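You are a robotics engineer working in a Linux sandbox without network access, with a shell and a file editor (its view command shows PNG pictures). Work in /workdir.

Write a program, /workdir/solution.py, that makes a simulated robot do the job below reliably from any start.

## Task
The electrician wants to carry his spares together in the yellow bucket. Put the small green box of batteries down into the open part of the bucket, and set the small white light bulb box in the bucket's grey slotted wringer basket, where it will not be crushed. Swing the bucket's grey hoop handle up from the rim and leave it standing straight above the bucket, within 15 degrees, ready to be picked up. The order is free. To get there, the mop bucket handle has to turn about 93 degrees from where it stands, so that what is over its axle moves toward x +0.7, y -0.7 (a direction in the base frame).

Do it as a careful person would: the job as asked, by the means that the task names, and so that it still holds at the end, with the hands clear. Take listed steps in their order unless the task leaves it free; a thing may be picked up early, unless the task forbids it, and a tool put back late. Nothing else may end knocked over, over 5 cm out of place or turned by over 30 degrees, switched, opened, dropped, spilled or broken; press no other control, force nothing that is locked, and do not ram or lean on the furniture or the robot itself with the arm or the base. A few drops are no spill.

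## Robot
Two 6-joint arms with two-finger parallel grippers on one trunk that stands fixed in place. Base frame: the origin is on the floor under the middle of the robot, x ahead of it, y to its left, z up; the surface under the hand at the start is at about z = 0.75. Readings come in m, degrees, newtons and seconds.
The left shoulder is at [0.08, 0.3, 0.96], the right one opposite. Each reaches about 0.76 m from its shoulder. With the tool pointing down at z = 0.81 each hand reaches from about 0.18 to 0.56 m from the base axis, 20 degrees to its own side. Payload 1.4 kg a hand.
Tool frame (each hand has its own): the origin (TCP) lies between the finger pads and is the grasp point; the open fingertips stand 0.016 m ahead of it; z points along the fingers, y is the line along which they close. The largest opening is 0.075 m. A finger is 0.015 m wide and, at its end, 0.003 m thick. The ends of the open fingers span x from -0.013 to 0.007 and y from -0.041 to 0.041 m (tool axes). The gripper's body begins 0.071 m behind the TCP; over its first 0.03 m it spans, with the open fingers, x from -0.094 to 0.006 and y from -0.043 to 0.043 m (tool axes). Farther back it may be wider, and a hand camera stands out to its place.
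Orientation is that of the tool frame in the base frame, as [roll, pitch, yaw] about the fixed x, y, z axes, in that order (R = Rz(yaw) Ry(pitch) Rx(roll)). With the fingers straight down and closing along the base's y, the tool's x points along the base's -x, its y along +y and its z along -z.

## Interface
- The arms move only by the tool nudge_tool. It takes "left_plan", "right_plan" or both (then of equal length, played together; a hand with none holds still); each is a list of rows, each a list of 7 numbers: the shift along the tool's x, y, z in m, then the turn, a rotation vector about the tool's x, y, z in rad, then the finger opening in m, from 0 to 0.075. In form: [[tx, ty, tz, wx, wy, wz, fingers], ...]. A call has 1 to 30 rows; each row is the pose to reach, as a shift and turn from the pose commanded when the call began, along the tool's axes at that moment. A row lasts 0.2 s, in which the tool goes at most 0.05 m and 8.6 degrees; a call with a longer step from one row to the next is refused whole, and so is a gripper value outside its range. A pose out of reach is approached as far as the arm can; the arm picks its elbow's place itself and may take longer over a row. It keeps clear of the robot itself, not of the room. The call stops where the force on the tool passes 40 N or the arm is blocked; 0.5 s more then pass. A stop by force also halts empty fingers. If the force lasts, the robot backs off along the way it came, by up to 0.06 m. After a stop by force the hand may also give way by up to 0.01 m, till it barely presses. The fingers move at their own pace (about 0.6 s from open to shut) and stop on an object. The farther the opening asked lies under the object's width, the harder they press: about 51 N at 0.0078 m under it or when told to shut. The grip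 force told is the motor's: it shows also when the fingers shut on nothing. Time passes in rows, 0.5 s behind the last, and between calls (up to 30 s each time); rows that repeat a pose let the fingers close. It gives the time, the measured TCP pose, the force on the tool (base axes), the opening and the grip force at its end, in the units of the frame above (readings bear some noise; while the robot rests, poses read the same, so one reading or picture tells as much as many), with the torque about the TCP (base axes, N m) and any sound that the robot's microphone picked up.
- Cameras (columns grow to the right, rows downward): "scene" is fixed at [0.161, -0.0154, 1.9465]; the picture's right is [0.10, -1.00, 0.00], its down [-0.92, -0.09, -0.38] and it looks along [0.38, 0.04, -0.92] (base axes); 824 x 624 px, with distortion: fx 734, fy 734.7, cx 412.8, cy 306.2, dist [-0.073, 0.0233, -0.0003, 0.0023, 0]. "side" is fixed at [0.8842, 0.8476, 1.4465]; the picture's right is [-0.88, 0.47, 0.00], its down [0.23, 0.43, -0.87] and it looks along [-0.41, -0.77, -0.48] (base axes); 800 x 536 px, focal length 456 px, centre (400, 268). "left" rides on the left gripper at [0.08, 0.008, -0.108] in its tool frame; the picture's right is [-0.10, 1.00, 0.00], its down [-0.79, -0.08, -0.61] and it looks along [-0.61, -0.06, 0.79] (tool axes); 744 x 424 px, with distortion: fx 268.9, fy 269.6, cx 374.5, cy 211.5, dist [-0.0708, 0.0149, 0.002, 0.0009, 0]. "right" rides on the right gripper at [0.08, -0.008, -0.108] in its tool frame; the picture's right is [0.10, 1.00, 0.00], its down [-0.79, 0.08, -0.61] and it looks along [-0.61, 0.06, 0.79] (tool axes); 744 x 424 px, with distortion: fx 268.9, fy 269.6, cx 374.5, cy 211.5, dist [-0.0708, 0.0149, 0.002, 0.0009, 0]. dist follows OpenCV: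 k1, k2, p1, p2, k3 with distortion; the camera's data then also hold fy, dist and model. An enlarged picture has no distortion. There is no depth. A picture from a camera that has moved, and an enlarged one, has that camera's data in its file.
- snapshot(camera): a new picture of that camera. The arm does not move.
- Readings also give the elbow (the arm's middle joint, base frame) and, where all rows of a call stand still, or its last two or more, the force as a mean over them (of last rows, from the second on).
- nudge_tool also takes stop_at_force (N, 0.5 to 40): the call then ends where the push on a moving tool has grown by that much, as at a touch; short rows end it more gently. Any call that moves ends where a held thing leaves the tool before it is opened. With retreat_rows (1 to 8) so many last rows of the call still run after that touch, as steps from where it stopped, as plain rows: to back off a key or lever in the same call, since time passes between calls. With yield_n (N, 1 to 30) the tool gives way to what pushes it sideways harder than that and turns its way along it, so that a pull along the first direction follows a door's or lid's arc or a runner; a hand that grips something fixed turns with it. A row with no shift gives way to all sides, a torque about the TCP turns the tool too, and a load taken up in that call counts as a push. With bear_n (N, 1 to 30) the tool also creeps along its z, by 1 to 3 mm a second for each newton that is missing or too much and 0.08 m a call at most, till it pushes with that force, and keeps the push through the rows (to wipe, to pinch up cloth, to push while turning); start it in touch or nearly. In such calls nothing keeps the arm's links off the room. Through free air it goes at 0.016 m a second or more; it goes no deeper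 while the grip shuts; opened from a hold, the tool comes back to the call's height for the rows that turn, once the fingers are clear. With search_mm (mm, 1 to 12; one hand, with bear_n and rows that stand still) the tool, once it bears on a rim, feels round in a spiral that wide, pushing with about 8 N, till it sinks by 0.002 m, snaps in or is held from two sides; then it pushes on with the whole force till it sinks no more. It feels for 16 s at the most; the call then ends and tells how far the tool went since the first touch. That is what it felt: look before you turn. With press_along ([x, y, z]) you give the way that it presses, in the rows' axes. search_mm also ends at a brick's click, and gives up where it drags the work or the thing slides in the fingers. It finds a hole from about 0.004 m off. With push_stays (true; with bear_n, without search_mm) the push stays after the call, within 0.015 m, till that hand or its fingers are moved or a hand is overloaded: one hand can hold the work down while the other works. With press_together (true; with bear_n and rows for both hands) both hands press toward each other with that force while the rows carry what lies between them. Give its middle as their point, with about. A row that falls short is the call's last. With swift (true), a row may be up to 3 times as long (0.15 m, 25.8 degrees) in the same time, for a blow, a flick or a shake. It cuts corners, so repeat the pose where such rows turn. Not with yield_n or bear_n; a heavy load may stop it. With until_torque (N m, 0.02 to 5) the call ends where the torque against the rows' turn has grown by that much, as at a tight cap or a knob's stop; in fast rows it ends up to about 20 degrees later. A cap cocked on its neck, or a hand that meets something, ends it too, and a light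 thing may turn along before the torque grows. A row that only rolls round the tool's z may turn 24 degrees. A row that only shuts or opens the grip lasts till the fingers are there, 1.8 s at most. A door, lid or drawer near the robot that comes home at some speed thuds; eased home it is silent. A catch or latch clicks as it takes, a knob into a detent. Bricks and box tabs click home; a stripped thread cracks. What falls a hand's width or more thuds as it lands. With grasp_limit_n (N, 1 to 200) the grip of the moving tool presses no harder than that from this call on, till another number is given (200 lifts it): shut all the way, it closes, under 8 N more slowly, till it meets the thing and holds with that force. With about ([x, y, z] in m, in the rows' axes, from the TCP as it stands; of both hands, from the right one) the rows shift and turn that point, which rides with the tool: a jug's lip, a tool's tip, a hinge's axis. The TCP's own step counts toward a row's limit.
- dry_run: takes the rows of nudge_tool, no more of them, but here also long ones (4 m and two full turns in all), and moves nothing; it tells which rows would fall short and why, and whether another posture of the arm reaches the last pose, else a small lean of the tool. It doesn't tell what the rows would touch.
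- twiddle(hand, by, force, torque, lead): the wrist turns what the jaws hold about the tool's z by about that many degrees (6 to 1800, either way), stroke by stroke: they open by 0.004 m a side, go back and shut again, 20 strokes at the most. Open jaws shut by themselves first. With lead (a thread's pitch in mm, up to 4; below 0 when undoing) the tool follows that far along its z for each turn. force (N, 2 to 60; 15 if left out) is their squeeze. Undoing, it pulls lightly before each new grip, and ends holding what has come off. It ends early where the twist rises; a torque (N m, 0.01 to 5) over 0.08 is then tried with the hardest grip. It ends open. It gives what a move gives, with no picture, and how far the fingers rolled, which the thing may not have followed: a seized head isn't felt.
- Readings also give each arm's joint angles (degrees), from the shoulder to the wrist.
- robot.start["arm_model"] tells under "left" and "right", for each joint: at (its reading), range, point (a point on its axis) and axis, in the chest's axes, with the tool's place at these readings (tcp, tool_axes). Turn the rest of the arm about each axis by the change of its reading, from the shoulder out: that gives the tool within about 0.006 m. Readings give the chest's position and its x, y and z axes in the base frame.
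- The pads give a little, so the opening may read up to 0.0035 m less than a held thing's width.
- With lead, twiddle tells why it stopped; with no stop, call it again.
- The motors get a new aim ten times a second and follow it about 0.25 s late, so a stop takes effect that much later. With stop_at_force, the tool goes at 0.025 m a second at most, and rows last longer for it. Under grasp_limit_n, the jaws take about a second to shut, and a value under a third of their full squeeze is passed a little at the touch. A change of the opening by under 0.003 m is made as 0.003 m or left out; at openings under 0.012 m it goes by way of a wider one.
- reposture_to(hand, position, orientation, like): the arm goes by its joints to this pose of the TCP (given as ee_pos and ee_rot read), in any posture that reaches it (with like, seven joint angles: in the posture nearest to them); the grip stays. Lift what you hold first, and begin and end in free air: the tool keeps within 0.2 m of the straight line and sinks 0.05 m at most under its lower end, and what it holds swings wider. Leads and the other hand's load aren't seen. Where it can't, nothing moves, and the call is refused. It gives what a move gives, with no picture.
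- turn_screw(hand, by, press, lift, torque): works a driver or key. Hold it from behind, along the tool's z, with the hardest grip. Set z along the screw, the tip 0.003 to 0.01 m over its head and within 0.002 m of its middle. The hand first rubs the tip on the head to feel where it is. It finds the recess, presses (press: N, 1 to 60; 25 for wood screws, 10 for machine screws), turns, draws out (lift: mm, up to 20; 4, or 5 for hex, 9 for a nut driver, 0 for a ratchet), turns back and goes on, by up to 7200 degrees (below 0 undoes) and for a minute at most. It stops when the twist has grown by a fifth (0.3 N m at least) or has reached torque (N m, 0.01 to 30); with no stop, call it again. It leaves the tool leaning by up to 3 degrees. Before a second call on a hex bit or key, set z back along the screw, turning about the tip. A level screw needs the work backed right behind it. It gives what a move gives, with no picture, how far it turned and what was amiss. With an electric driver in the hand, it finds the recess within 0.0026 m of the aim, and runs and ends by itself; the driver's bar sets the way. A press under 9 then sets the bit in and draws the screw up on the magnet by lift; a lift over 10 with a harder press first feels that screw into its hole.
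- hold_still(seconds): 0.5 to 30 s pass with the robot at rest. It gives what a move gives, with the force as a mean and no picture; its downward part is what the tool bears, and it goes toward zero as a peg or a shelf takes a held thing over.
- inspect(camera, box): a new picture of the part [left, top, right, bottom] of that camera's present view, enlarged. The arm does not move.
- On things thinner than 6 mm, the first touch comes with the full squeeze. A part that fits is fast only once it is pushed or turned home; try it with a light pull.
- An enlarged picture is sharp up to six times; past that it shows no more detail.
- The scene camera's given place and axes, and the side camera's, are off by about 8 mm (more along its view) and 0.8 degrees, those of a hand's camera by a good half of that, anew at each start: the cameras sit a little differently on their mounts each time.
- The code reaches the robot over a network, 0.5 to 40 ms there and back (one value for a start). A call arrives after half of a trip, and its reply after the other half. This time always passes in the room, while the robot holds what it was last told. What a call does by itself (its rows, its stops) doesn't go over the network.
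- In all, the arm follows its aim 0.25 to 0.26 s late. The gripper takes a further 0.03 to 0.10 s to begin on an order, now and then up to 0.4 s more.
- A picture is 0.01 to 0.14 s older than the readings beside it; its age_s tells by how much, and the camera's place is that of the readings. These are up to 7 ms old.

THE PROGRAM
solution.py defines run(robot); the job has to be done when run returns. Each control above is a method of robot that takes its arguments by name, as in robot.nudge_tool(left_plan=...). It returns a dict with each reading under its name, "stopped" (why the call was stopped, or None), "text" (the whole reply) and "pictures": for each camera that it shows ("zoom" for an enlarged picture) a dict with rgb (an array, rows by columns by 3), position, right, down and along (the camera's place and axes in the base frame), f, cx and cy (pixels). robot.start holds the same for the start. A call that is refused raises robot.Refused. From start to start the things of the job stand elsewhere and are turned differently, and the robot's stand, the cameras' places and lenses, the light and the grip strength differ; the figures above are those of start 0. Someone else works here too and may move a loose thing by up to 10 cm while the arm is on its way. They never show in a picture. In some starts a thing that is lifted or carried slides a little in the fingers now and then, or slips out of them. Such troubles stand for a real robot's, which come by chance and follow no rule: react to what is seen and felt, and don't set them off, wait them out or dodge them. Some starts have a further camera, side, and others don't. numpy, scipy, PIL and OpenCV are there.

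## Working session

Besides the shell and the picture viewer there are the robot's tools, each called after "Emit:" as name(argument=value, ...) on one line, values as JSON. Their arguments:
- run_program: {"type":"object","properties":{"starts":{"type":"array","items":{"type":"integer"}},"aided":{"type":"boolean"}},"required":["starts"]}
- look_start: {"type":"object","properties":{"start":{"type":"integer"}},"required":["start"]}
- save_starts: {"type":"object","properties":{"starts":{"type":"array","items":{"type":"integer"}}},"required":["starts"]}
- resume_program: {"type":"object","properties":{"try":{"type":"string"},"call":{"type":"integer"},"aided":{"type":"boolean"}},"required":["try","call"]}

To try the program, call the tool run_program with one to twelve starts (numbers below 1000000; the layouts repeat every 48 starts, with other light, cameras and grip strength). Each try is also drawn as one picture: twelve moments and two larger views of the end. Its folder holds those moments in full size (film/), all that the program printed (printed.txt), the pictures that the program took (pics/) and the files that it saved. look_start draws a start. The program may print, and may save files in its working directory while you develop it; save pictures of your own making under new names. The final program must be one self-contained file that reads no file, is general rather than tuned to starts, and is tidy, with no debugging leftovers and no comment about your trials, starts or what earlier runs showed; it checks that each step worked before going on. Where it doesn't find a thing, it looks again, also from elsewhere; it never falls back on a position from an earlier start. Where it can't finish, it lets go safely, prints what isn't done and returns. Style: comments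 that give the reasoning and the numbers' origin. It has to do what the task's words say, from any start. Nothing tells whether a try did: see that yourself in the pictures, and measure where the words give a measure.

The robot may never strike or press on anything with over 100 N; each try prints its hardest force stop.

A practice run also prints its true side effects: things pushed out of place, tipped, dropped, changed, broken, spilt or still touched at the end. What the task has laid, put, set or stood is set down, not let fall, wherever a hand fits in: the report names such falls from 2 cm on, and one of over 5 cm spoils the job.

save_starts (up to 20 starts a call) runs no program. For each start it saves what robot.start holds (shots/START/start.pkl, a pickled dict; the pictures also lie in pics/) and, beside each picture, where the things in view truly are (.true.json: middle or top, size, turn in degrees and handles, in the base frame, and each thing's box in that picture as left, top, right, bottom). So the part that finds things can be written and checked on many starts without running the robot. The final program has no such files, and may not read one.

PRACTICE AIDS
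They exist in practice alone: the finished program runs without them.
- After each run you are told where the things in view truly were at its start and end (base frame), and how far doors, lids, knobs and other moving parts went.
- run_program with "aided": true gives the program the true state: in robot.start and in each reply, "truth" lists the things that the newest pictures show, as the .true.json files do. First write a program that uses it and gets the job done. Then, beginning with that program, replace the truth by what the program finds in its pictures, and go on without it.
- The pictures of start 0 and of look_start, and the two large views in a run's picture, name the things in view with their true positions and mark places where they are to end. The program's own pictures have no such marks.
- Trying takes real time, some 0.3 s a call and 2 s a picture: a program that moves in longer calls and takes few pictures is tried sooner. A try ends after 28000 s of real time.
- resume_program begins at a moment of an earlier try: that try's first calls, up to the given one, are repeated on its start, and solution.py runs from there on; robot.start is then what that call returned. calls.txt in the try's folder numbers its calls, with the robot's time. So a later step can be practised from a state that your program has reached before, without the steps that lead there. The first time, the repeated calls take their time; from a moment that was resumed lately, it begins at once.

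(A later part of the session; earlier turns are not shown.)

```bash
cd /workdir/dev; cat src/e_body.py src/f_plan.py
```

```text
# ---------------------------------------------------------------- the arm's build
# Joints q are the six that move, from the shoulder out; side is +1 for the left arm and -1 for
# the right. Lengths and ranges are those of robot.start["arm_model"].

UPPER_ARM, FOREARM, WRIST, HAND = 0.264, (-0.06, 0, 0.245), 0.0739, (0.044, 0, 0.1665)
# The ranges less a few degrees. The elbow is straight at 14 degrees, where the arm cannot be steered.
LOW, HIGH = np.array([-80, -85, 22, -86, 5, -115]), np.array([80, 115, 172, 86, 175, 115])


def shoulder(side):
    return np.array([0.06, 0.3 * side, 0.96])


def links(q, side):
    """The frames of the forearm's end, the wrist and the tool, for joints q or an array of them."""
    q = np.moveaxis(q, -1, 0)
    forearm = (pose(shoulder(side)) @ turn("z", -side * q[0]) @ shift(x=0.02) @ turn("y", q[1])
               @ shift(z=UPPER_ARM) @ turn("y", q[2]) @ pose(FOREARM))
    wrist = forearm @ turn("y", q[3]) @ shift(z=WRIST)
    return forearm, wrist, wrist @ turn("x", side * (90 - q[4])) @ turn("z", -side * q[5]) @ pose(HAND)


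def forward(q, side):
    return links(q, side)[2]


def joints_for(tool, side):
    """The joints that give a tool pose; if it is too far, those of the straight arm."""
    wrist = apply(tool, np.negative(HAND)) - shoulder(side)
    swing = heading(wrist)
    m = (turn("z", -swing) @ tool)[:3, :3]
    pitch = np.arctan2(m[0, 2], m[2, 2]) % (2 * np.pi)
    out, up = np.hypot(*wrist[:2]) - 0.02 - WRIST * np.sin(pitch), wrist[2] - WRIST * np.cos(pitch)
    lower = np.linalg.norm(FOREARM)
    bend = np.arccos(np.clip((out ** 2 + up ** 2 - UPPER_ARM ** 2 - lower ** 2) / (2 * UPPER_ARM * lower), -1, 1))
    q2 = np.arctan2(out, up) - np.arctan2(lower * np.sin(bend), UPPER_ARM + lower * np.cos(bend))
    q3 = bend - np.arctan2(FOREARM[0], FOREARM[2])
    return np.degrees([-side * np.radians(swing), q2, q3, pitch - q2 - q3,
                       np.pi / 2 + side * np.arcsin(m[1, 2].clip(-1, 1)), -side * np.arctan2(m[1, 0], m[1, 1])])


def leeway(q):
    """Degrees from the nearest end of a joint's range; below zero if out of reach."""
    return np.minimum(q - LOW, HIGH - q).min(-1)


def within_range(q):
    """Joints in their ranges. If the elbow has to bend more, its neighbours keep the hand's way and lean."""
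    short = max(0, LOW[2] - q[2])
    return np.clip(q + short * np.array([0, -0.49, 1, -0.51, 0, 0]), LOW, HIGH)


def block(low, high, spacing):
    """Points on the surface of a box."""
    axes = [np.linspace(a, b, int(np.ceil((b - a) / spacing)) + 1) for a, b in zip(low, high)]
    points = np.array(list(product(*axes)))
    return points[((points == points.min(0)) | (points == points.max(0))).any(1)]


def tube(radius, low, high):
    """Points on a tube along z."""
    t = np.radians(np.arange(0, 360, 36))
    heights = np.linspace(low, high, int((high - low) / 0.02) + 1)
    return np.vstack([np.stack([radius * np.cos(t), radius * np.sin(t), z + 0 * t], 1) for z in heights])


# The task gives the fingertips and the gripper's plate; the rest is measured from pictures of the arm.
FINGER = np.array([(x, thick, z) for z, back, thick in ((0.016, -0.013, 0.003), (-0.018, -0.044, 0.009),
                                                        (-0.057, -0.094, 0.024)) for x in (back, 0.007)])
PALM = np.vstack([block((-0.094, -0.044, -0.09), (0.006, 0.044, -0.071), 0.03),
                  block((-0.094, -0.015, -0.115), (-0.07, 0.015, -0.1), 0.05),
                  tube(0.029, -0.197, -0.09) + [-0.044, 0, 0]])
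CAMERA = np.vstack([apply(shift(0.0885, 0.008, -0.119) @ turn("y", -37.7), block([-0.011] * 3, [0.011] * 3, 0.03)),
                    block((0, 0, -0.128), (0.075, 0.009, -0.12), 0.015)])
MOTORS = np.vstack([apply(turn("y", 90), tube(0.029, -0.088, -0.03)),
                    block((-0.088, -0.016, -0.045), (-0.03, 0.016, -0.044), 0.05),
                    apply(shift(z=-WRIST) @ turn("x", 90), tube(0.034, -0.045, 0.045))])
SLEEVE = block((-0.01, -0.03, -0.18), (0.028, 0.03, -0.03), 0.03)


def hand_points(side, opening):
    """Points on the hand in the tool frame; with no opening given, without the fingers."""
    fingers = [] if opening is None else [(FINGER + [0, opening / 2, 0]) * [1, sign, 1] for sign in (-1, 1)]
    return np.vstack([PALM, CAMERA * [1, side, 1], *fingers])


def body(q, side, hand):
    """Where the forearm, the wrist and the points hand of the tool frame are at joints q."""
    return np.concatenate([apply(frame, points) for frame, points in zip(links(q, side), (SLEEVE, MOTORS, hand))], -2)


def told_mount(side):
    """A hand camera's pose in its tool frame, as the task gives it."""
    along = unit(np.array([-0.6092, -0.06 * side, 0.7908]))
    down = unit(np.cross(along, [-0.098 * side, 0.995, 0]))
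    return pose((0.08, 0.008 * side, -0.108), np.stack([np.cross(down, along), down, along], 1))


class Fingers:
    """The outline of the open fingers as their own camera sees it: a target to calibrate that camera."""
    # Chains of corners, measured from many hand pictures: (x, distance outside the pad, z) in the
    # tool frame. The first chains belong to the finger away from the camera's side, the others to the near one.
    FAR = ([(.0058, .003, .016), (.0062, .0075, -.0121), (.0066, .0246, -.054), (.0067, .0246, -.0618)],
           [(.004, 0, .016), (-.0076, 0, .015), (-.0454, 0, -.0397)],
           [(.0006, -.0017, -.0711), (-.0009, -.0326, -.0703)])
    NEAR = ([(.0051, .0031, .016), (.006, .0073, -.0114), (.0053, .0237, -.0491), (.0039, .0249, -.0651)],
            [(-.0078, 0, .0158), (-.0411, 0, -.0378)],
            [(.0069, -.032, -.064), (.0069, -.013, -.0641)])

    def __init__(self, side):
        chains = [(np.array(corners) + [0, OPEN / 2, 0]) * [1, sign * side, 1]
                  for sign, group in ((-1, self.FAR), (1, self.NEAR)) for corners in group]
        start, along = np.vstack([c[:-1] for c in chains]), np.vstack([np.diff(c, axis=0) for c in chains])
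        self.along = along.repeat(8, 0)
        self.points = start.repeat(8, 0) + self.along * np.tile(np.linspace(0.12, 0.88, 8), len(start))[:, None]

    def outline(self, picture, view):
        here, ahead = (picture.project(apply(view, self.points + d * self.along)) for d in (0, 0.01))
        return self.points, unit(ahead - here)[:, ::-1] * [1, -1], np.zeros(len(here), bool)


def calibrated_mount(picture, side):
    """The camera's true pose in its tool frame, from a picture of the open fingers."""
    told = told_mount(side)
    spread = np.diag([0.003, 0.003, 0.006, 0.005, 0.005, 0.005]) ** 2  # a good half of the fixed cameras' error
    share, step, _ = fit(Fingers(side), picture, lambda x: inverse(told @ nudged(x)), np.zeros(6), spread, tries=3)
    return told @ nudged(step) if share > 0.5 else told


def hide_hand(picture, mount, opening):
    """Marks the part of a hand's picture that its own fingers and palm cover."""
    finger = np.array([(.009, -.002, .019), (.009, .006, .019), (.009, .028, -.05), (.009, .028, -.075),
                       (-.012, -.002, .019), (-.09, -.002, -.06), (.009, -.002, -.075)]) + [0, opening / 2, 0]
    palm = [(.009, -.06, -.06), (.009, .06, -.06), (.02, .06, -.11), (.02, -.06, -.11)]
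    for part in (finger, finger * [1, -1, 1], palm):
        picture.hide(apply(inverse(mount), part))


# ---------------------------------------------------------------- planning

OVER_ALL = 1.17  # at this height of the TCP, a box in the hand passes over the basket's rim, the highest thing about


def blend(count, fine):
    """The matrix that interpolates count rows to a path with fine steps from each to the next."""
    at = np.linspace(0, count - 1, (count - 1) * fine + 1)
    return (1 - np.abs(at[:, None] - np.arange(count))).clip(0)


def optimised(guess, cost, fine=1, stiffness=0.0):
    """The rows of joints near guess for which the cost along their path, and its length, are least.

    cost gives one value for each pose of the path, whatever the other poses are.
    """
    scale = np.array([1.0, 1.5, 3, 3, 2, 4])  # degrees that move the hand about alike
    probes = np.vstack([np.zeros(6), 0.01 * np.diag(scale)])[:, None]
    between = blend(len(guess), fine)

    def value_and_slope(flat):
        x = flat.reshape(-1, 6)
        values = cost(between @ x * scale + probes) / fine
        strides = np.diff(x, axis=0)
        pull = np.diff(np.pad(strides, ((1, 1), (0, 0))), axis=0)
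        slope = between.T @ (values[1:] - values[0]).T / 0.01 - 2 * stiffness * pull
        return values[0].sum() + stiffness * (strides ** 2).sum(), slope.ravel()

    # Ten degrees of the elbow's range and four of the others' stay free for sag and friction.
    low, high = (LOW + [4, 4, 10, 4, 4, 4]) / scale, (HIGH - 4) / scale
    start = np.clip(guess / scale, low, high)
    bounds = np.stack([np.maximum(start - 9, low).ravel(), np.minimum(start + 9, high).ravel()], 1)
    found = minimize(value_and_slope, start.ravel(), jac=True, method="L-BFGS-B", bounds=bounds, options={"maxiter": 80})
    return found.x.reshape(-1, 6) * scale


def least(lengths):
    """The minimum, rounded off over a millimetre so that it has a slope everywhere."""
    lowest = lengths.min(-1)
    return lowest - 0.001 * np.log(np.exp((lowest[..., None] - lengths) / 0.001).sum(-1))


def descent(side, bucket, hoop, opening, load, guess, floor, inside, wish):
    """A path of joints that lowers a held box from over the bucket to a floor, and its least clearance.

    load is the box's points in the tool frame. Arm and box keep as far from the bucket as they
    can, and wish(tool pose in the bucket's frame) is the cost of the pose at which the path ends.
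    """
    hand, into = np.vstack([hand_points(side, opening), load]), inverse(bucket)
    heights = np.linspace(1.07, floor, 5 * len(guess) - 4)

    def cost(q):
        points = apply(into, body(q, side, hand))
        gap, lowest = least(bucket_gap(points, hoop, inside)), least(points[..., -len(load):, 2])
        total = ((0.03 - gap).clip(0) / 0.008) ** 3 + ((lowest - heights) / 0.004) ** 2
        total[..., -1] += 5 * wish(into @ forward(q[..., -1, :], side))
        return total

    path = optimised(guess, cost, fine=5, stiffness=0.1)
    return path, bucket_gap(apply(into, body(blend(len(path), 10) @ path, side, hand)), hoop, inside).min()


def nearest(tools, side):
    """The joints that come nearest to each of the tool poses, with 0.1 m of the hand's axes counted in."""
    return optimised(np.array([joints_for(tool, side) for tool in tools]),
                     lambda q: (((forward(q, side) - tools)[..., :3, :] * [10, 10, 10, 100]) ** 2).sum((-1, -2)))


def above(q, side):
    """Joints that hold the tool high over its place at q, drawn in and leaned no more than its reach asks."""
    tool = forward(q, side)
    out = turn("z", heading(tool[:3, 3] - shoulder(side)))
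    options = []
    for back, lean in product((0.02, 0.06, 0.1, 0.14, 0.18), range(0, 61, 10)):
        place = shift(*tool[:2, 3], OVER_ALL) @ out @ shift(x=-back) @ turn("y", -lean) @ inverse(out)
        raised = joints_for(place @ pose(rotation=tool[:3, :3]), side)
        options.append((100 * back + lean / 3 + 5 * max(0, 10 - leeway(raised)), raised))
    return cheapest(options)


def clear(q, side, hand, scene, gap):
    """Whether the arm keeps off the table, and by gap off the bucket, at all the rows of joints q."""
    points = body(q, side, hand)
    return points[..., 2].min() > TABLE + 0.005 and bucket_gap(apply(inverse(scene.bucket), points), scene.hoop).min() > gap


def drawn_back(tool, up, back):
    return shift(z=up) @ tool @ shift(z=-back)


def first_feasible(options, side, scene, opening, gap=0.012):
    """Of the options (cost, tool poses), the cheapest poses that the arm reaches and that are clear; or None."""
    hand = hand_points(side, opening)
    for _, tools in sorted(options, key=lambda option: option[0]):
        q = np.array([joints_for(tool, side) for tool in tools])
        if leeway(q).min() > 5 and clear(q, side, hand, scene, gap):
            return tools
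    return None


def view_of_box(at, side, scene):
    """A tool pose from which the hand's camera sees a box at pose at, beyond the fingertips; or None."""
    middle = at[:3, 3]
    options = [(abs(aside) + abs(tilt - 45) + 300 * far,
                [pointing(middle, heading(middle - shoulder(side)) + aside, tilt) @ shift(z=-far)])
               for aside, tilt, far in product((0, -20, 20, -40, 40), range(15, 66, 10), (0.15, 0.25, 0.35, 0.45))]
    return (first_feasible(options, side, scene, OPEN, gap=0.03) or [None])[0]


def view_of_bucket(side, scene, aside, roll):
    """A tool pose from which the hand's camera looks into the bucket from about 0.35 m; or None."""
    middle = apply(scene.bucket, (0, 0, 1.0))
    options = [(tilt, [pointing(middle, heading(middle - shoulder(side)) + aside, tilt, roll) @ shift(0.017, 0, -0.238)])
               for tilt in range(40, 71, 5)]
    return (first_feasible(options, side, scene, OPEN) or [None])[0]


def grasp_of_box(box, at, side, scene, gap=0.012):
    """Tool poses (before, around) to take a box at pose at by its near upper end; or None.

    The fingers may come in askew as far as their opening lets them: they square the box up as they shut.
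    """
    upright = np.abs(at[2, :3]).argmax()
    radial = heading(at[:3, 3] - shoulder(side))
    holds = ((0.018, 0.018), (0.018, 0.010), (0.010, 0.012))  # how far the TCP is from the box's end and top, best first
    options = []
    for (across, along), sign in product(permutations({0, 1, 2} - {upright}), (1, -1)):
        way = unit(sign * at[:3, along] * [1, 1, 0])
        for (rank, (inset, depth)), skew in product(enumerate(holds), range(-25, 26, 5)):
            # The fingertips stand 0.02 m beyond the TCP, and keep 4 mm from the box's sides.
            half = box.size[across] / 2 / np.cos(np.radians(skew)) + 0.02 * np.tan(np.radians(abs(skew)))
            aside = abs(wrap(heading(way) + skew - radial))
            if half > OPEN / 2 - 0.004 or abs(skew) > 1500 * inset or aside > 100:
                continue
            place = at[:3, 3] - (box.size[along] / 2 - inset) * way + (box.size[upright] / 2 - depth) * UP
            for tilt in range(box.tilt - 10, 67, 2):  # flatter than that, the hand's camera would meet the table
                tool = pointing(place, heading(way) + skew, tilt)
                cost = abs(tilt - box.tilt) / 8 + (skew / 10) ** 2 + 2 * rank + aside / 30
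                options.append((cost, [drawn_back(tool, 0.015, 0.07), tool]))
    return first_feasible(options, side, scene, OPEN, gap)


def squared_up(at, tool):
    """The pose in the tool frame of a box that stood at pose at, once the shutting fingers have squared it up."""
    load = inverse(tool) @ at
    across = load[:3, np.abs(load[1, :3]).argmax()]
    load = nudged(np.r_[0, 0, 0, np.cross(across * np.sign(across[1]), (0, 1, 0))]) @ load
    load[1, 3] = 0
    return load


def standing_on_table(box, load, spot, side, scene):
    """The tool pose that stands a box, held at pose load, level on the table at spot, as the hand took it."""
    # Of the box's axes in the plane of the fingers, the one that points most nearly up with the tool at its usual tilt.
    up = pointing((0, 0, 0), 0, box.tilt)[2, :3] @ load[:3, :3]
    upright = np.abs(up).argmax()
    x, _, z = load[:3, upright] * np.sign(up[upright])
    tilt, radial = np.degrees(np.arctan2(-x, -z)), heading(spot - shoulder(side))
    options = []
    for aside, flatter in product((-10, -5, 0), range(-20, 21, 2)):
        tool = pointing((0, 0, 0), radial + side * aside, tilt + flatter)
        points = box.surface(tool @ load)
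        tool = shift(*(spot[:2] - (tool @ load)[:2, 3]), TABLE - points[:, 2].min()) @ tool
        options.append((abs(flatter) + aside / 10, [tool]))
    return (first_feasible(options, side, scene, OPEN) or cheapest(options))[0]


def turning_push(box, at, side, scene):
    """Tool poses for shut fingers that turn a box at pose at with its length toward the shoulder; or None.

    The fingertip pushes on the box's near end, off its middle. A box of this size that is pushed
    there, 24 degrees off the end's normal, turns about a point 0.022 m from its middle.
    """
    upright = np.abs(at[2, :3]).argmax()
    across, along = sorted({0, 1, 2} - {upright}, key=lambda k: box.size[k])
    radial = heading(at[:3, 3] - shoulder(side))
    # A box that lies crosswise is pushed toward the bucket: on that side there is table for certain.
    bias = 10 * np.sign(wrap(heading(scene.bucket[:3, 3] - shoulder(side)) - radial))
    askew = wrap(heading(at[:3, along]) - radial - bias, 180) + bias
    sense, frame = -np.sign(askew), standing((*at[:2, 3], radial + askew))
    touch = np.array([-box.size[along] / 2 - 0.004, -sense * (box.size[across] / 2 - 0.009), at[2, 3] + 0.002])
    pivot = shift(0.009, 0.02 * sense)
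    turns = turn("z", sense * np.linspace(0, np.clip(abs(askew), 15, 40), 4))
    tips = [apply(frame, touch + [-0.012, 0, 0]), *(apply(frame @ pivot @ t @ inverse(pivot), touch) for t in turns)]
    options = []
    for tilt, aside in product(range(30, 63, 4), (-10, 0, 10, 20)):
        tools = [pointing(tip, radial - sense * aside, tilt) @ shift(0.008, 0, -0.014) for tip in tips]
        options.append((abs(tilt - 50) - aside / 5, [drawn_back(tools[0], 0.03, 0.04), *tools]))
    return first_feasible(options, side, scene, 0.0)


# The way down the open part, for the left arm and a bucket turned to it: the TCP in the bucket's frame, and
# azimuth, tilt and roll of the tool. It was found by maximising the clearance between the models above: the
# gripper's plate passes between basket and wall, then the hand turns in under the basket. It is refined in each run.
WAY_DOWN = np.array([pointing(row[:3], *row[3:]) for row in (
    (0.121, -0.005, 1.138, 222, 41, -47), (0.124, -0.003, 1.115, 222, 37, -48), (0.122, 0.000, 1.090, 220, 33, -50),
    (0.115, 0.004, 1.066, 216, 29, -54), (0.107, 0.009, 1.041, 211, 26, -60), (0.100, 0.016, 1.015, 204, 23, -67),
    (0.078, 0.036, 0.990, 190, 22, -79), (0.073, 0.046, 0.963, 173, 23, -96), (0.058, 0.049, 0.933, 160, 27, -113),
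    (0.048, 0.057, 0.904, 144, 27, -152), (0.041, 0.059, 0.873, 138, 25, -167), (0.037, 0.055, 0.848, 137, 23, -170),
    (0.038, 0.040, 0.830, 145, 18, -161))])
OVER_LIP = (0.03, 0.025)  # so far up and back from a pinch of the lip, the fingertips are 0.02 m clear of it
PIVOT = -0.037  # x in the bucket's frame of the point about which it turns when it is dragged sideways by its open end


def working_place(place):
    """The place to which the bucket is swung so that the left arm can reach down its open part.

    That way is widest with the bucket's x 146 degrees from the line of reach, and at most 0.6 m away.
    """
    pivot, middle = apply(standing(place), (PIVOT, 0, 0))[:2], place[:2]
    for _ in range(4):
        yaw = heading(middle - shoulder(1)[:2]) + 146
        ahead = turn("z", yaw)[:2, 0]
        far = np.linalg.norm(pivot - PIVOT * ahead - shoulder(1)[:2])
        middle = pivot + (np.clip(1.2 * (far - 0.6), 0, 0.04) - PIVOT) * ahead
    return np.r_[middle, place[2] + wrap(yaw - place[2])]


def turned_to_left_arm(place):
    """Whether the way down the open part is still about 6 mm wide with the bucket at this place."""
    reach = place[:2] - shoulder(1)[:2]
    return abs(wrap(place[2] - heading(reach) - 146)) < 8 and np.linalg.norm(reach) < 0.63


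def at_place(place, goal, distance, angle):
    return np.linalg.norm((place - goal)[:2]) < distance and abs(wrap(place[2] - goal[2])) < angle


def swing_route(start, goal):
    """Poses of the bucket from one place to another. It slides mostly while it is turned out, with room ahead."""
    first, last = (apply(standing(place), (PIVOT, 0, 0)) for place in (start, goal))
    turned = goal[2] - start[2]
    return np.array([pose(first + (last - first) * (t ** 3 if turned > 0 else 1 - (1 - t) ** 3))
                     @ turn("z", start[2] + t * turned) @ shift(x=-PIVOT) for t in np.linspace(0, 1, 9)])


def lip_pinch(route, side, hoop):
    """The tool pose in the bucket's frame that pinches the lip of the open end all along a route; or None."""
    options = []
    for normal, tilt in product(range(0, 41, 3), range(50, 79, 3)):
        # The fingers lie along the lip where it faces that way, and reach 0.012 m down its sides.
        a, b = LIP[:2] - 0.0035
        t = np.arctan(b / a * np.tan(np.radians(normal)))
        pinch = pointing((a * np.cos(t), b * np.sin(t), LIP[2] + 0.002), normal - 90, tilt)
        tools = np.concatenate([route @ pinch, drawn_back(route[[0, -1]] @ pinch, *OVER_LIP)])
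        free = leeway(np.array([joints_for(tool, side) for tool in tools])).min()
        if free > 2 and bucket_gap(apply(pinch, hand_points(side, None)), hoop).min() > 0.008:
            options.append((3 * max(0, 12 - free) + abs(normal - 15) / 5 + abs(tilt - 60) / 2, pinch))
    return cheapest(options)


def hoop_pinches(scene, side, angles, radius):
    """Tool poses with the fingertips over and under the hoop's top, radius from its axle, at each of the angles.

    The fingers point at the axle as far as the arm's reach lets them.
    """
    tops = [apply(hoop_frame(angle), (0, radius, 0)) for angle in angles]
    options = [(steepest, [scene.bucket @ pointing(top, -90, np.clip(angle, steepest, 88), -90) @ shift(z=-0.016)
                           for top, angle in zip(tops, angles)]) for steepest in range(60, 89, 4)]
    return cheapest((cost + 5 * max(0, 12 - min(leeway(joints_for(tool, side)) for tool in tools)), tools)
                    for cost, tools in options)
```

```bash
cd /workdir/dev; cat src/g_scene.py
```

```text
# ---------------------------------------------------------------- what the robot knows

class Trouble(Exception):
    """A step has not come out as it should."""


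class Scene:
    """One Gaussian belief about each arm's joint offsets, the scene camera's error and the bucket's place.

    The hands lie degrees from where they are read because each joint's zero is off. Every picture of
    the bucket tells of these offsets too, so after a few views a hand finds it within 2 mm or so.
    """
    PARTS = {"left": slice(0, 6), "right": slice(6, 12), "scene": slice(12, 18), "bucket": slice(18, 21)}
    # What the offsets do not explain of a camera's pose: 1.5 mm and 0.3 degrees, anew in each picture.
    VIEW_NOISE = np.diag([0.0015] * 3 + [0.005] * 3) ** 2

    def __init__(self):
        joints = [0.6, 0.6, 0.6, 2, 2, 2]  # degrees: some mm at the shoulder, and the task's 2 to 6 at the hand
        camera = [0.004, 0.004, 0.009, 0.007, 0.007, 0.007]  # the task's 8 mm and 0.8 degrees, shared among the axes
        self.mean, self.cov = np.zeros(21), np.diag(joints + joints + camera + [1, 1, 180]) ** 2
        self.hoop = HOOP_AT_REST

    def __getitem__(self, part):
        return self.mean[self.PARTS[part]].copy()

    @property
    def bucket(self):
        return standing(self["bucket"])

    def loosen(self, part, spread):
        self.cov[self.PARTS[part], self.PARTS[part]] += np.diag(spread) ** 2

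    def expect_bucket(self, place, spread):
        k = self.PARTS["bucket"]
        self.mean[k], self.cov[k], self.cov[:, k] = place, 0, 0
        self.loosen("bucket", spread)

    def with_bucket_at(self, place):
        other = Scene()
        other.mean[self.PARTS["bucket"]] = place
        return other

    def fixed_picture(self, data):
        told = told_pose(data)
        return Picture(data, lambda x: told @ nudged(x[self.PARTS["scene"]]), fixed=True)

    def camera(self, picture):
        return picture.camera(self.mean)

    def measure_bucket(self, picture):
        """Learns from a picture of the bucket, and tells whether it shows the bucket about as believed."""
        def view_of(x):
            return inverse(picture.camera(x) @ nudged(x[-6:])) @ standing(x[self.PARTS["bucket"]])

        share, mean, cov = fit(bucket_shape(self.hoop), picture, view_of,
                               np.r_[self.mean, np.zeros(6)], block_diag(self.cov, self.VIEW_NOISE))
        if share < (0.55 if picture.fixed else 0.45):  # a true fit has 0.6 to 0.9 of its outline on edges
            return False
        self.mean, self.cov = mean[:-6], cov[:-6, :-6]
        return True

    def hide_bucket(self, picture):
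        faces, _ = bucket_shape(self.hoop).draw(picture, inverse(self.camera(picture)) @ self.bucket)
        picture.hidden[faces >= 0] = 1
        return picture


# ---------------------------------------------------------------- an arm

PARKED = np.array([-25.0, -10, 90, 50, 90, 0])  # high, and turned out of the scene camera's view of the table


def dense(path, side, pace):
    """A path of joints cut into steps of at most pace m, and of 170 degrees to the m."""
    out = [path[0]]
    for a, b in zip(path, path[1:]):
        tools = forward(np.linspace(a, b, 9), side)
        strides = np.array([apart(c, d) for c, d in zip(tools, tools[1:])]) / [pace, 170 * pace]
        out += list(np.linspace(a, b, int(8 * strides.max()) + 2)[1:])
    return np.array(out)


class Arm:
    """Moves one arm by its true joints, making up for its offsets, its friction and its sag."""
    FRICTION = np.array([0.25, 0.6, 0.5, 0.5, 0.3, 0.3])  # degrees by which a moving joint trails its aim

    def __init__(self, robot, name, scene):
        self.robot, self.name, self.scene, self.side = robot, name, scene, 1 if name == "left" else -1
        self.mount = calibrated_mount(Picture(robot.start["pictures"][name]), self.side)
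        self.opening = OPEN
        self.widths = None  # the range of openings in which the fingers hold what they have gripped
        self.box, self.load = None, None  # the box in the hand, and its pose in the tool frame
        self.way_in = []  # joints by which the hand came into a narrow place, and by which it has to leave
        self.take(robot.start)
        self.aim, self.lead = self.read, np.zeros(6)

    def take(self, reply):
        rotation = Rotation.from_euler("xyz", reply[f"{self.name}_ee_rot"], degrees=True).as_matrix()
        self.read = joints_for(pose(reply[f"{self.name}_ee_pos"], rotation), self.side)
        self.width = reply[f"{self.name}_grip_width"]

    @property
    def joints(self):
        return self.read + self.scene[self.name]

    @property
    def tool(self):
        return forward(self.joints, self.side)

    @property
    def hand(self):
        """Points on the hand and on the box in it, in the tool frame."""
        return np.vstack([hand_points(self.side, self.width)] + ([self.box.surface(self.load)] if self.box else []))

    def look(self):
        """A picture from the hand. It also shows how a held box lies in the fingers now."""
        data = self.robot.snapshot(camera=self.name)["pictures"][self.name]
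        read, part = self.read, Scene.PARTS[self.name]
        picture = Picture(data, lambda x: forward(read + x[part], self.side) @ self.mount)
        hide_hand(picture, self.mount, self.width)
        if self.box:
            self.load = self.box.in_hand(picture, self.mount, self.load)
            picture.hide(self.box.surface(inverse(self.mount) @ self.load, 0.002))
        return picture

    def send(self, aims, **options):
        """Plays rows of joint aims; raises Trouble if the arm is stopped or loses what it holds."""
        aims = dense([self.aim, *aims], self.side, 0.047)[1:]  # a row may be 0.05 m and 8.6 degrees
        for first in range(0, len(aims), 30):
            part, back = aims[first:first + 30], inverse(forward(self.aim, self.side))
            rows = [[*map(float, step_of(back @ tool)), float(self.opening)] for tool in forward(part, self.side)]
            reply = self.robot.nudge_tool(**{f"{self.name}_plan": rows}, **options)
            self.take(reply)
            self.aim = part[-1]
            if reply["stopped"] or "out of reach" in reply["text"]:
                self.aim, self.lead = self.read, np.zeros(6)  # the robot has given up the aim that was sent
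            if self.widths and not self.widths[0] < self.width < self.widths[1]:
                self.widths, self.box = None, None
                raise Trouble(f"the {self.name} hand lost its hold")
            if reply["stopped"]:
                raise Trouble(f"the {self.name} arm was stopped: {reply['stopped']}")

    def follow(self, path, pace=0.035, bound=False):
        """Moves along a path of joints at pace m a row.

        The aims lead each joint by its friction, and make up for the sag that shows now. A hand
        that is bound to the bucket leaves the sag out, lest it strain ever harder against its hold.
        """
        sag = 0 if bound else self.aim - self.read - self.lead
        path, aims = dense([self.joints, *path], self.side, pace), []
        for before, q in zip(path, path[1:]):
            self.lead = np.clip(self.lead + 8 * (q - before), -self.FRICTION, self.FRICTION)
            aims.append(within_range(q - self.scene[self.name] + sag + self.lead))
        self.send(aims)

    def line(self, *targets, pace=0.02, bound=False):
        """Moves the tool straight to each of the poses in turn."""
        path, start = [], self.tool
        for target in targets:
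            far, angle = apart(start, target)
            count = int(max(far, angle / 170) / (0.95 * pace)) + 1
            step = step_of(inverse(start) @ target)
            path += [joints_for(start @ nudged(step * (k + 1) / count), self.side) for k in range(count)]
            start = target
        self.follow(path, pace, bound)

    def reach(self, target, within=0.003, pace=0.02):
        """Moves straight to a pose and trims what is left; tells by how much it is off in the end."""
        for _ in range(3):
            self.line(target, pace=pace)
            off = apart(self.tool, target)[0]
            if off < within or off > 0.015:  # so far off, the hand has met something
                break
        return off

    def withdraw(self):
        """Leaves a narrow place by the way it came, in short moves so that it keeps to that way."""
        while self.way_in:
            self.follow([self.way_in.pop()], pace=0.015)

    def travel(self, tool):
        """Goes to a pose of the tool: directly if that is near and clear, else above all that stands on the table."""
        self.withdraw()
        ends = [self.joints, joints_for(tool, self.side)]
        direct = apart(self.tool, tool)[0] < 0.2 and clear(np.linspace(*ends, 12), self.side, self.hand, self.scene, 0.012)
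        over = [above(q, self.side) for q in ends if not direct and forward(q, self.side)[2, 3] < OVER_ALL - 0.04]
        self.follow(over + ends[1:], 0.03 if self.box else 0.04)

    def park(self):
        if np.abs(self.joints - PARKED).max() > 8:
            self.travel(forward(PARKED, self.side))

    def relax(self, share=1.0):
        """Aims at where the arm is, or a share of the way there: it stops pushing, and sinks until it is borne."""
        self.lead = np.zeros(6)
        self.send(np.linspace(self.aim, self.aim + share * (within_range(self.read) - self.aim), 4)[1:])

    def grip(self, force, narrowest, widest):
        """Shuts the fingers, and tells whether they hold a thing of the right width."""
        self.opening = 0.0
        self.send([self.aim], grasp_limit_n=force)
        self.widths = (narrowest, widest) if narrowest < self.width < widest else None
        return self.widths is not None

    def open(self, opening):
        self.widths, self.box = None, None
        if opening != self.opening:
            self.opening = min(opening, OPEN)
            self.send([self.aim])
```

```bash
cd /workdir/dev; cat src/h_job.py
```

```text
# ---------------------------------------------------------------- the job

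class Job:
    """The steps of the job. Each may be begun again after a Trouble, from whatever state that has left."""

    def __init__(self, robot):
        self.robot, self.scene = robot, Scene()
        self.left, self.right = self.arms = [Arm(robot, name, self.scene) for name in ("left", "right")]
        self.home = None  # the bucket's place before it was swung
        self.spots = {}  # where each box was first seen: that is free table for certain
        self.hoop_radius = 0.1455  # of the fingertips on the lying hoop: midway between the lip and the band's edge

    # ------------------------------------------------------------ looking

    def overview(self):
        """A picture from the scene camera, with the arms marked as covering it."""
        picture = self.scene.fixed_picture(self.robot.snapshot(camera="scene")["pictures"]["scene"])
        for arm in self.arms:
            picture.hide(apply(inverse(self.scene.camera(picture)), body(arm.joints, arm.side, arm.hand)))
        return picture

    def pictures_from_above(self):
        """Yields pictures of the table: from the scene camera with the arms out of its way, then from the hands."""
        for arm in self.arms:
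            arm.park()
        yield self.overview()
        for arm in self.arms:
            for swing in (0, 35):
                arm.travel(forward(np.array([swing, 0, 70, 65, 90, 0]), arm.side))
                yield arm.look()
            arm.park()

    def find_bucket(self):
        """Finds the bucket wherever it stands, and returns the picture that shows it."""
        scene = self.scene
        for picture in self.pictures_from_above():
            believed, guess = scene["bucket"], bucket_guess(picture, scene.camera(picture))
            guess[2] = believed[2] + wrap(guess[2] - believed[2])
            for place in (guess, believed):
                scene.expect_bucket(place, (0.02, 0.02, 12))
                if scene.measure_bucket(picture):
                    return picture
        raise Trouble("the bucket is not to be seen")

    def glance(self, arm):
        """Measures the bucket from a hand, and tells whether it showed as believed.

        The joints' offsets change a little with posture and load, so the newest view is given more weight.
        """
        self.scene.loosen(arm.name, (0.08, 0.1, 0.1, 0.2, 0.2, 0.2))
        self.scene.loosen("bucket", (0.001, 0.001, 0.3))
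        return self.scene.measure_bucket(arm.look())

    def confirm_bucket(self, arm):
        if not self.glance(arm):
            raise Trouble("the bucket is not where it was")

    def calibrate(self):
        """Shows each hand the bucket in postures that differ enough to tell its joints' offsets apart."""
        self.find_bucket()
        for arm, views in ((self.left, ((0, 0), (-22, -60), (20, 0))), (self.right, ((0, 0), (22, 60)))):
            for aside, roll in views:
                view = view_of_bucket(arm.side, self.scene, aside, roll)
                if view is not None:
                    arm.travel(view)
                    self.confirm_bucket(arm)
            arm.park()

    def sightings(self, box):
        """Yields poses at which the box seems to stand on the table, looking again and from elsewhere for each."""
        scene = self.scene
        for picture in self.pictures_from_above():
            camera = scene.camera(scene.hide_bucket(picture))
            found = box.candidates(picture, camera, scene["bucket"], 0.65)[:5]
            if picture.fixed:
                found = [better for _, at in found for better in self.enlarged(box, picture, at)]
            best = cheapest((-likeness, at) for likeness, at in found if likeness > LIKE)
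            if best is not None:
                yield best

    def enlarged(self, box, picture, at):
        """The box's likeliest poses near at in an enlarged part of the scene camera's picture."""
        middle = picture.project(apply(inverse(self.scene.camera(picture)), at[:3, 3]))
        low = np.clip(middle - [80, 60], 0, np.array(picture.size[::-1]) - [161, 121]).astype(int)
        reply = self.robot.inspect(camera="scene", box=[int(v) for v in (*low, *(low + [160, 120]))])
        zoom = self.scene.fixed_picture(reply["pictures"]["zoom"])
        return box.candidates(zoom, self.scene.camera(zoom), at[:3, 3], 0.03)

    def see_box(self, box, arm, believed):
        picture = self.scene.hide_bucket(arm.look())
        return box.close_up(picture, self.scene.camera(picture), believed)

    def find_box(self, box, arm, believed=None):
        """The box's pose as the arm's camera sees it from near by."""
        arm.open(OPEN)
        for guess in chain([] if believed is None else [believed], islice(self.sightings(box), 1), self.sightings(box)):
            view = view_of_box(guess, arm.side, self.scene)
            if view is not None:
                arm.travel(view)
                at = self.see_box(box, arm, guess)
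                if at is not None:
                    self.spots.setdefault(box, guess[:3, 3])
                    return at
        raise Trouble(f"the {box.name} is not to be seen on the table")

    # ------------------------------------------------------------ the boxes

    def handle(self, box, arm, at):
        """Lifts the box off the table, or else turns it by a push so that it can be taken. Tells whether it is held."""
        def plan(at):
            grasp = grasp_of_box(box, at, arm.side, self.scene)
            tools = grasp or turning_push(box, at, arm.side, self.scene)
            if tools is None:
                raise Trouble(f"the {box.name} is out of reach")
            return grasp is not None, tools

        arm.travel(plan(at)[1][0])
        before, at = at, self.see_box(box, arm, at)
        if at is None or apart(before, at)[0] > 0.02:
            return False  # it has been moved meanwhile
        graspable, tools = plan(at)
        arm.reach(tools[0])
        arm.way_in = [arm.joints]
        if not graspable:
            arm.open(0.0)
            arm.reach(tools[1], pace=0.012)
            arm.line(*tools[2:], pace=0.006)
            arm.line(drawn_back(arm.tool, 0.03, 0.03))
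            arm.withdraw()
            return False
        width = box.size[np.abs(tools[1][:3, 1] @ at[:3, :3]).argmax()]
        if arm.reach(tools[1], pace=0.012) > 0.01 or not arm.grip(box.force, width - 0.008, width + 0.005):
            arm.open(OPEN)
            arm.withdraw()
            return False
        arm.box, arm.load, arm.way_in = box, squared_up(at, arm.tool), []
        arm.line(drawn_back(arm.tool, 0.05, 0.01), pace=0.01)
        return True

    def pick(self, box, arm):
        at = None
        for _ in range(5):
            at = self.find_box(box, arm, at)
            if self.handle(box, arm, at):
                return
        raise Trouble(f"the {box.name} could not be taken")

    def put_back(self, arm):
        """Stands the held box where it was first seen, lying along the arm's reach, and lets go."""
        arm.look()
        tool = standing_on_table(arm.box, arm.load, self.spots[arm.box], arm.side, self.scene)
        arm.travel(shift(z=0.025) @ tool)
        arm.reach(shift(z=0.015) @ tool)
        arm.line(shift(z=-0.003) @ tool, pace=0.006)
        arm.relax(0.6)
        arm.open(OPEN)
        arm.line(drawn_back(arm.tool, 0.015, 0.07))

    def line_up_battery(self):
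        """Sees to it that the battery box can be taken also when the bucket has been swung toward it."""
        swung, at = self.scene.with_bucket_at(working_place(self.scene["bucket"])), None
        for _ in range(5):
            at = self.find_box(BATTERY, self.left, at)
            if grasp_of_box(BATTERY, at, self.left.side, swung, gap=0.03):  # the swing ends 0.02 m off at the most
                return
            if self.handle(BATTERY, self.left, at):
                return self.put_back(self.left)

    def lower(self, arm, guess, floor, inside, slack, wish):
        """Sets the held box down in the bucket by a way near the tool poses guess, opens by slack and withdraws."""
        scene, box = self.scene, arm.box
        arm.travel(forward(nearest(scene.bucket @ guess[:1], arm.side)[0], arm.side))
        self.confirm_bucket(arm)
        path, clearance = descent(arm.side, scene.bucket, scene.hoop, arm.width + slack, box.surface(arm.load),
                                  nearest(scene.bucket @ guess, arm.side), floor, inside, wish)
        if clearance < 0:
            raise Trouble(f"there is no room to lower the {box.name}")
        for k, tool in enumerate(inverse(scene.bucket) @ forward(path, arm.side)):
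            if k in (2, 4):
                self.glance(arm)
            target = scene.bucket @ tool
            arm.follow([joints_for(target, arm.side)], pace=0.012)
            if apart(arm.tool, target)[0] > 0.004:
                arm.line(target)
            height = box.surface(arm.tool @ arm.load)[:, 2].min() - floor
            if apart(arm.tool, target)[0] > 0.012:
                if height < 0.015:
                    break
                raise Trouble(f"the hand is held up {height:.3f} m over the floor")
            arm.way_in.append(joints_for(target, arm.side))
        # A few mm more than is believed needed, and the arm's pull eased, so that the floor bears the box.
        arm.line(shift(z=-0.004) @ arm.tool, pace=0.004)
        arm.relax(0.6)
        arm.open(arm.width + slack)
        arm.withdraw()

    def stow_bulb(self):
        arm = self.right
        self.find_bucket()
        if not arm.box:
            self.pick(BULB, arm)
        radial = heading(apply(self.scene.bucket, (BASKET, 0, 0)) - shoulder(arm.side)) - self.scene["bucket"][2]
        guess = np.array([pointing((BASKET, 0, z), radial, BULB.tilt) for z in np.linspace(1.15, 0.99, 6)])
        upright = np.abs((arm.tool @ arm.load)[2, :3]).argmax()

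        def centred_and_upright(tool):
            at = tool @ arm.load
            return (((at[..., :2, 3] - [BASKET, 0]) / 0.01) ** 2 + (at[..., :2, upright] / 0.07) ** 2).sum(-1)

        self.lower(arm, guess, BASKET_FLOOR, False, 0.016, centred_and_upright)
        arm.look()

    def stow_battery(self):
        arm = self.left
        self.find_bucket()
        if not turned_to_left_arm(self.scene["bucket"]):
            if arm.box:
                self.put_back(arm)
            self.line_up_battery()
            self.find_bucket()
            self.home = self.scene["bucket"] if self.home is None else self.home
            self.swing(working_place(self.scene["bucket"]), turned_to_left_arm)
        if not arm.box:
            self.pick(BATTERY, arm)
        # The box shall not end under the basket, whose floor reaches to x = 0.
        self.lower(arm, WAY_DOWN, BUCKET_FLOOR, True, 0.007,
                   lambda tool: ((0.035 - (tool @ arm.load)[..., 0, 3]).clip(0) / 0.01) ** 2)
        arm.look()

    # ------------------------------------------------------------ the bucket

    def swing(self, goal, good):
        """Drags the bucket by the lip of its open end toward the place goal, until good(its place)."""
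        arm, scene = self.left, self.scene
        for _ in range(3):
            if good(scene["bucket"]):
                return
            pinch = lip_pinch(swing_route(scene["bucket"], goal), arm.side, scene.hoop)
            if pinch is None:
                raise Trouble("the bucket's lip is out of reach")
            arm.open(0.055)
            arm.travel(drawn_back(scene.bucket @ pinch, 0.04, 0.04))
            self.confirm_bucket(arm)
            arm.reach(drawn_back(scene.bucket @ pinch, *OVER_LIP))
            try:
                if arm.reach(scene.bucket @ pinch, pace=0.012) < 0.01 and arm.grip(200, 0.007, 0.022):
                    self.drag(pinch, goal)
            finally:
                arm.relax()
                arm.open(0.055)
                arm.line(drawn_back(arm.tool, 0.04, 0.025), pace=0.015)
            self.find_bucket()
        if not good(scene["bucket"]):
            raise Trouble("the bucket does not follow the hand")

    def drag(self, pinch, goal):
        """Leads the pinched lip along the route, then beyond its end by what the bucket is seen to trail."""
        arm, scene, aim = self.left, self.scene, goal
        arm.line(*(swing_route(scene["bucket"], goal)[1:] @ pinch), pace=0.012, bound=True)
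        for _ in range(2):
            led = arm.tool @ inverse(pinch) @ shift(z=LIP[2])
            scene.expect_bucket((*led[:2, 3], goal[2] + wrap(heading(led[:3, 0]) - goal[2])), (0.02, 0.02, 8))
            if not scene.measure_bucket(self.overview()) or at_place(scene["bucket"], goal, 0.01, 3):
                break
            aim = aim + np.clip(goal - scene["bucket"], (-0.025, -0.025, -8), (0.025, 0.025, 8))
            arm.line(standing(aim) @ pinch, pace=0.01, bound=True)

    def swing_back(self):
        if self.home is not None:
            self.find_bucket()
            # The task lets things end 0.05 m and 30 degrees from where they stood: half of that will do.
            self.swing(self.home, lambda place: at_place(place, self.home, 0.025, 10))

    # ------------------------------------------------------------ the hoop

    def see_hoop(self):
        picture = self.find_bucket()
        angle = hoop_angle(picture, inverse(self.scene.camera(picture)) @ self.scene.bucket)
        self.scene.hoop = HOOP_AT_REST if angle > 65 else angle

    def raise_hoop(self):
        arm, scene = self.left, self.scene
        self.see_hoop()
        if abs(scene.hoop) < 8:
            return
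        if scene.hoop < -45:
            raise Trouble("the hoop lies on the far side")
        lying, whole = scene.hoop > 70, HOOP[1] - 0.016  # with the fingertips this far in, the pads hold the whole band

        def pinches(first, last, radius):
            return hoop_pinches(scene, arm.side, np.linspace(first, last, int(abs(first - last) / 8) + 2), radius)

        def before():
            return pinches(scene.hoop, 0, self.hoop_radius if lying else whole)[0]

        arm.open(0.04)
        arm.travel(before() @ shift(z=-0.06))
        self.confirm_bucket(arm)
        arm.reach(before() @ shift(z=-0.02), within=0.002)
        self.glance(arm)
        try:
            arm.reach(before(), within=0.0015, pace=0.008)
            if lying:
                # The band lies under the lip and stands out by 0.012 m only, so the fingertips take just its edge.
                if not arm.grip(15, 0.003, 0.02):
                    self.hoop_radius -= 0.003
                    raise Trouble("the fingertips missed the hoop")
                arm.line(*pinches(scene.hoop, 80, self.hoop_radius), pace=0.008)
                if apart(arm.tool, pinches(80, 80, self.hoop_radius)[0])[0] > 0.02:
                    arm.line(before(), pace=0.008, bound=True)
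                    self.hoop_radius += 0.003
                    raise Trouble("the upper finger is caught under the lip")
                arm.line(*pinches(80, 55, self.hoop_radius), pace=0.01)
                scene.hoop = 55
                arm.open(0.024)
                arm.reach(pinches(55, 0, whole)[0], pace=0.008)
            if not arm.grip(8, 0.003, 0.024):
                raise Trouble("the fingers missed the hoop")
            arm.line(*pinches(scene.hoop, 0, whole), pace=0.01)
            arm.reach(pinches(scene.hoop, 0, whole)[-1], within=0.005)
            scene.hoop = 0
        finally:
            arm.open(0.05)
            arm.line(arm.tool @ shift(z=-0.08), pace=0.015)
        self.see_hoop()
        if abs(scene.hoop) > 10:
            raise Trouble(f"the hoop stands {scene.hoop:.0f} degrees from upright")

    # ------------------------------------------------------------ the whole

    def attempt(self, what, step, tries):
        """Tries a step until it works, and tells whether it did. The hands are empty afterwards."""
        for _ in range(tries):
            try:
                step()
                return True
            except (Trouble, self.robot.Refused) as trouble:
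                print(f"Trouble with {what}: {trouble}.")
        for arm in self.arms:
            if arm.box:
                try:
                    self.put_back(arm)
                except (Trouble, self.robot.Refused):
                    arm.open(OPEN)
        print(f"Not done: {what}.")
        return False

    def park(self):
        for arm in self.arms:
            arm.park()


def run(robot):
    job = Job(robot)
    if not job.attempt("finding the bucket, and so the whole job", job.calibrate, 3):
        return
    # The hoop comes last, since it stands in the way of the hands once it is up.
    done = [job.attempt("setting the bulb box in the basket", job.stow_bulb, 4),
            job.attempt("putting the battery box in the bucket", job.stow_battery, 5),
            job.attempt("turning the bucket back", job.swing_back, 2),
            job.attempt("raising the hoop", job.raise_hoop, 4),
            job.attempt("taking the hands away", job.park, 2)]
    if all(done):
        print("Done: both boxes are in the bucket and its hoop stands upright.")
```

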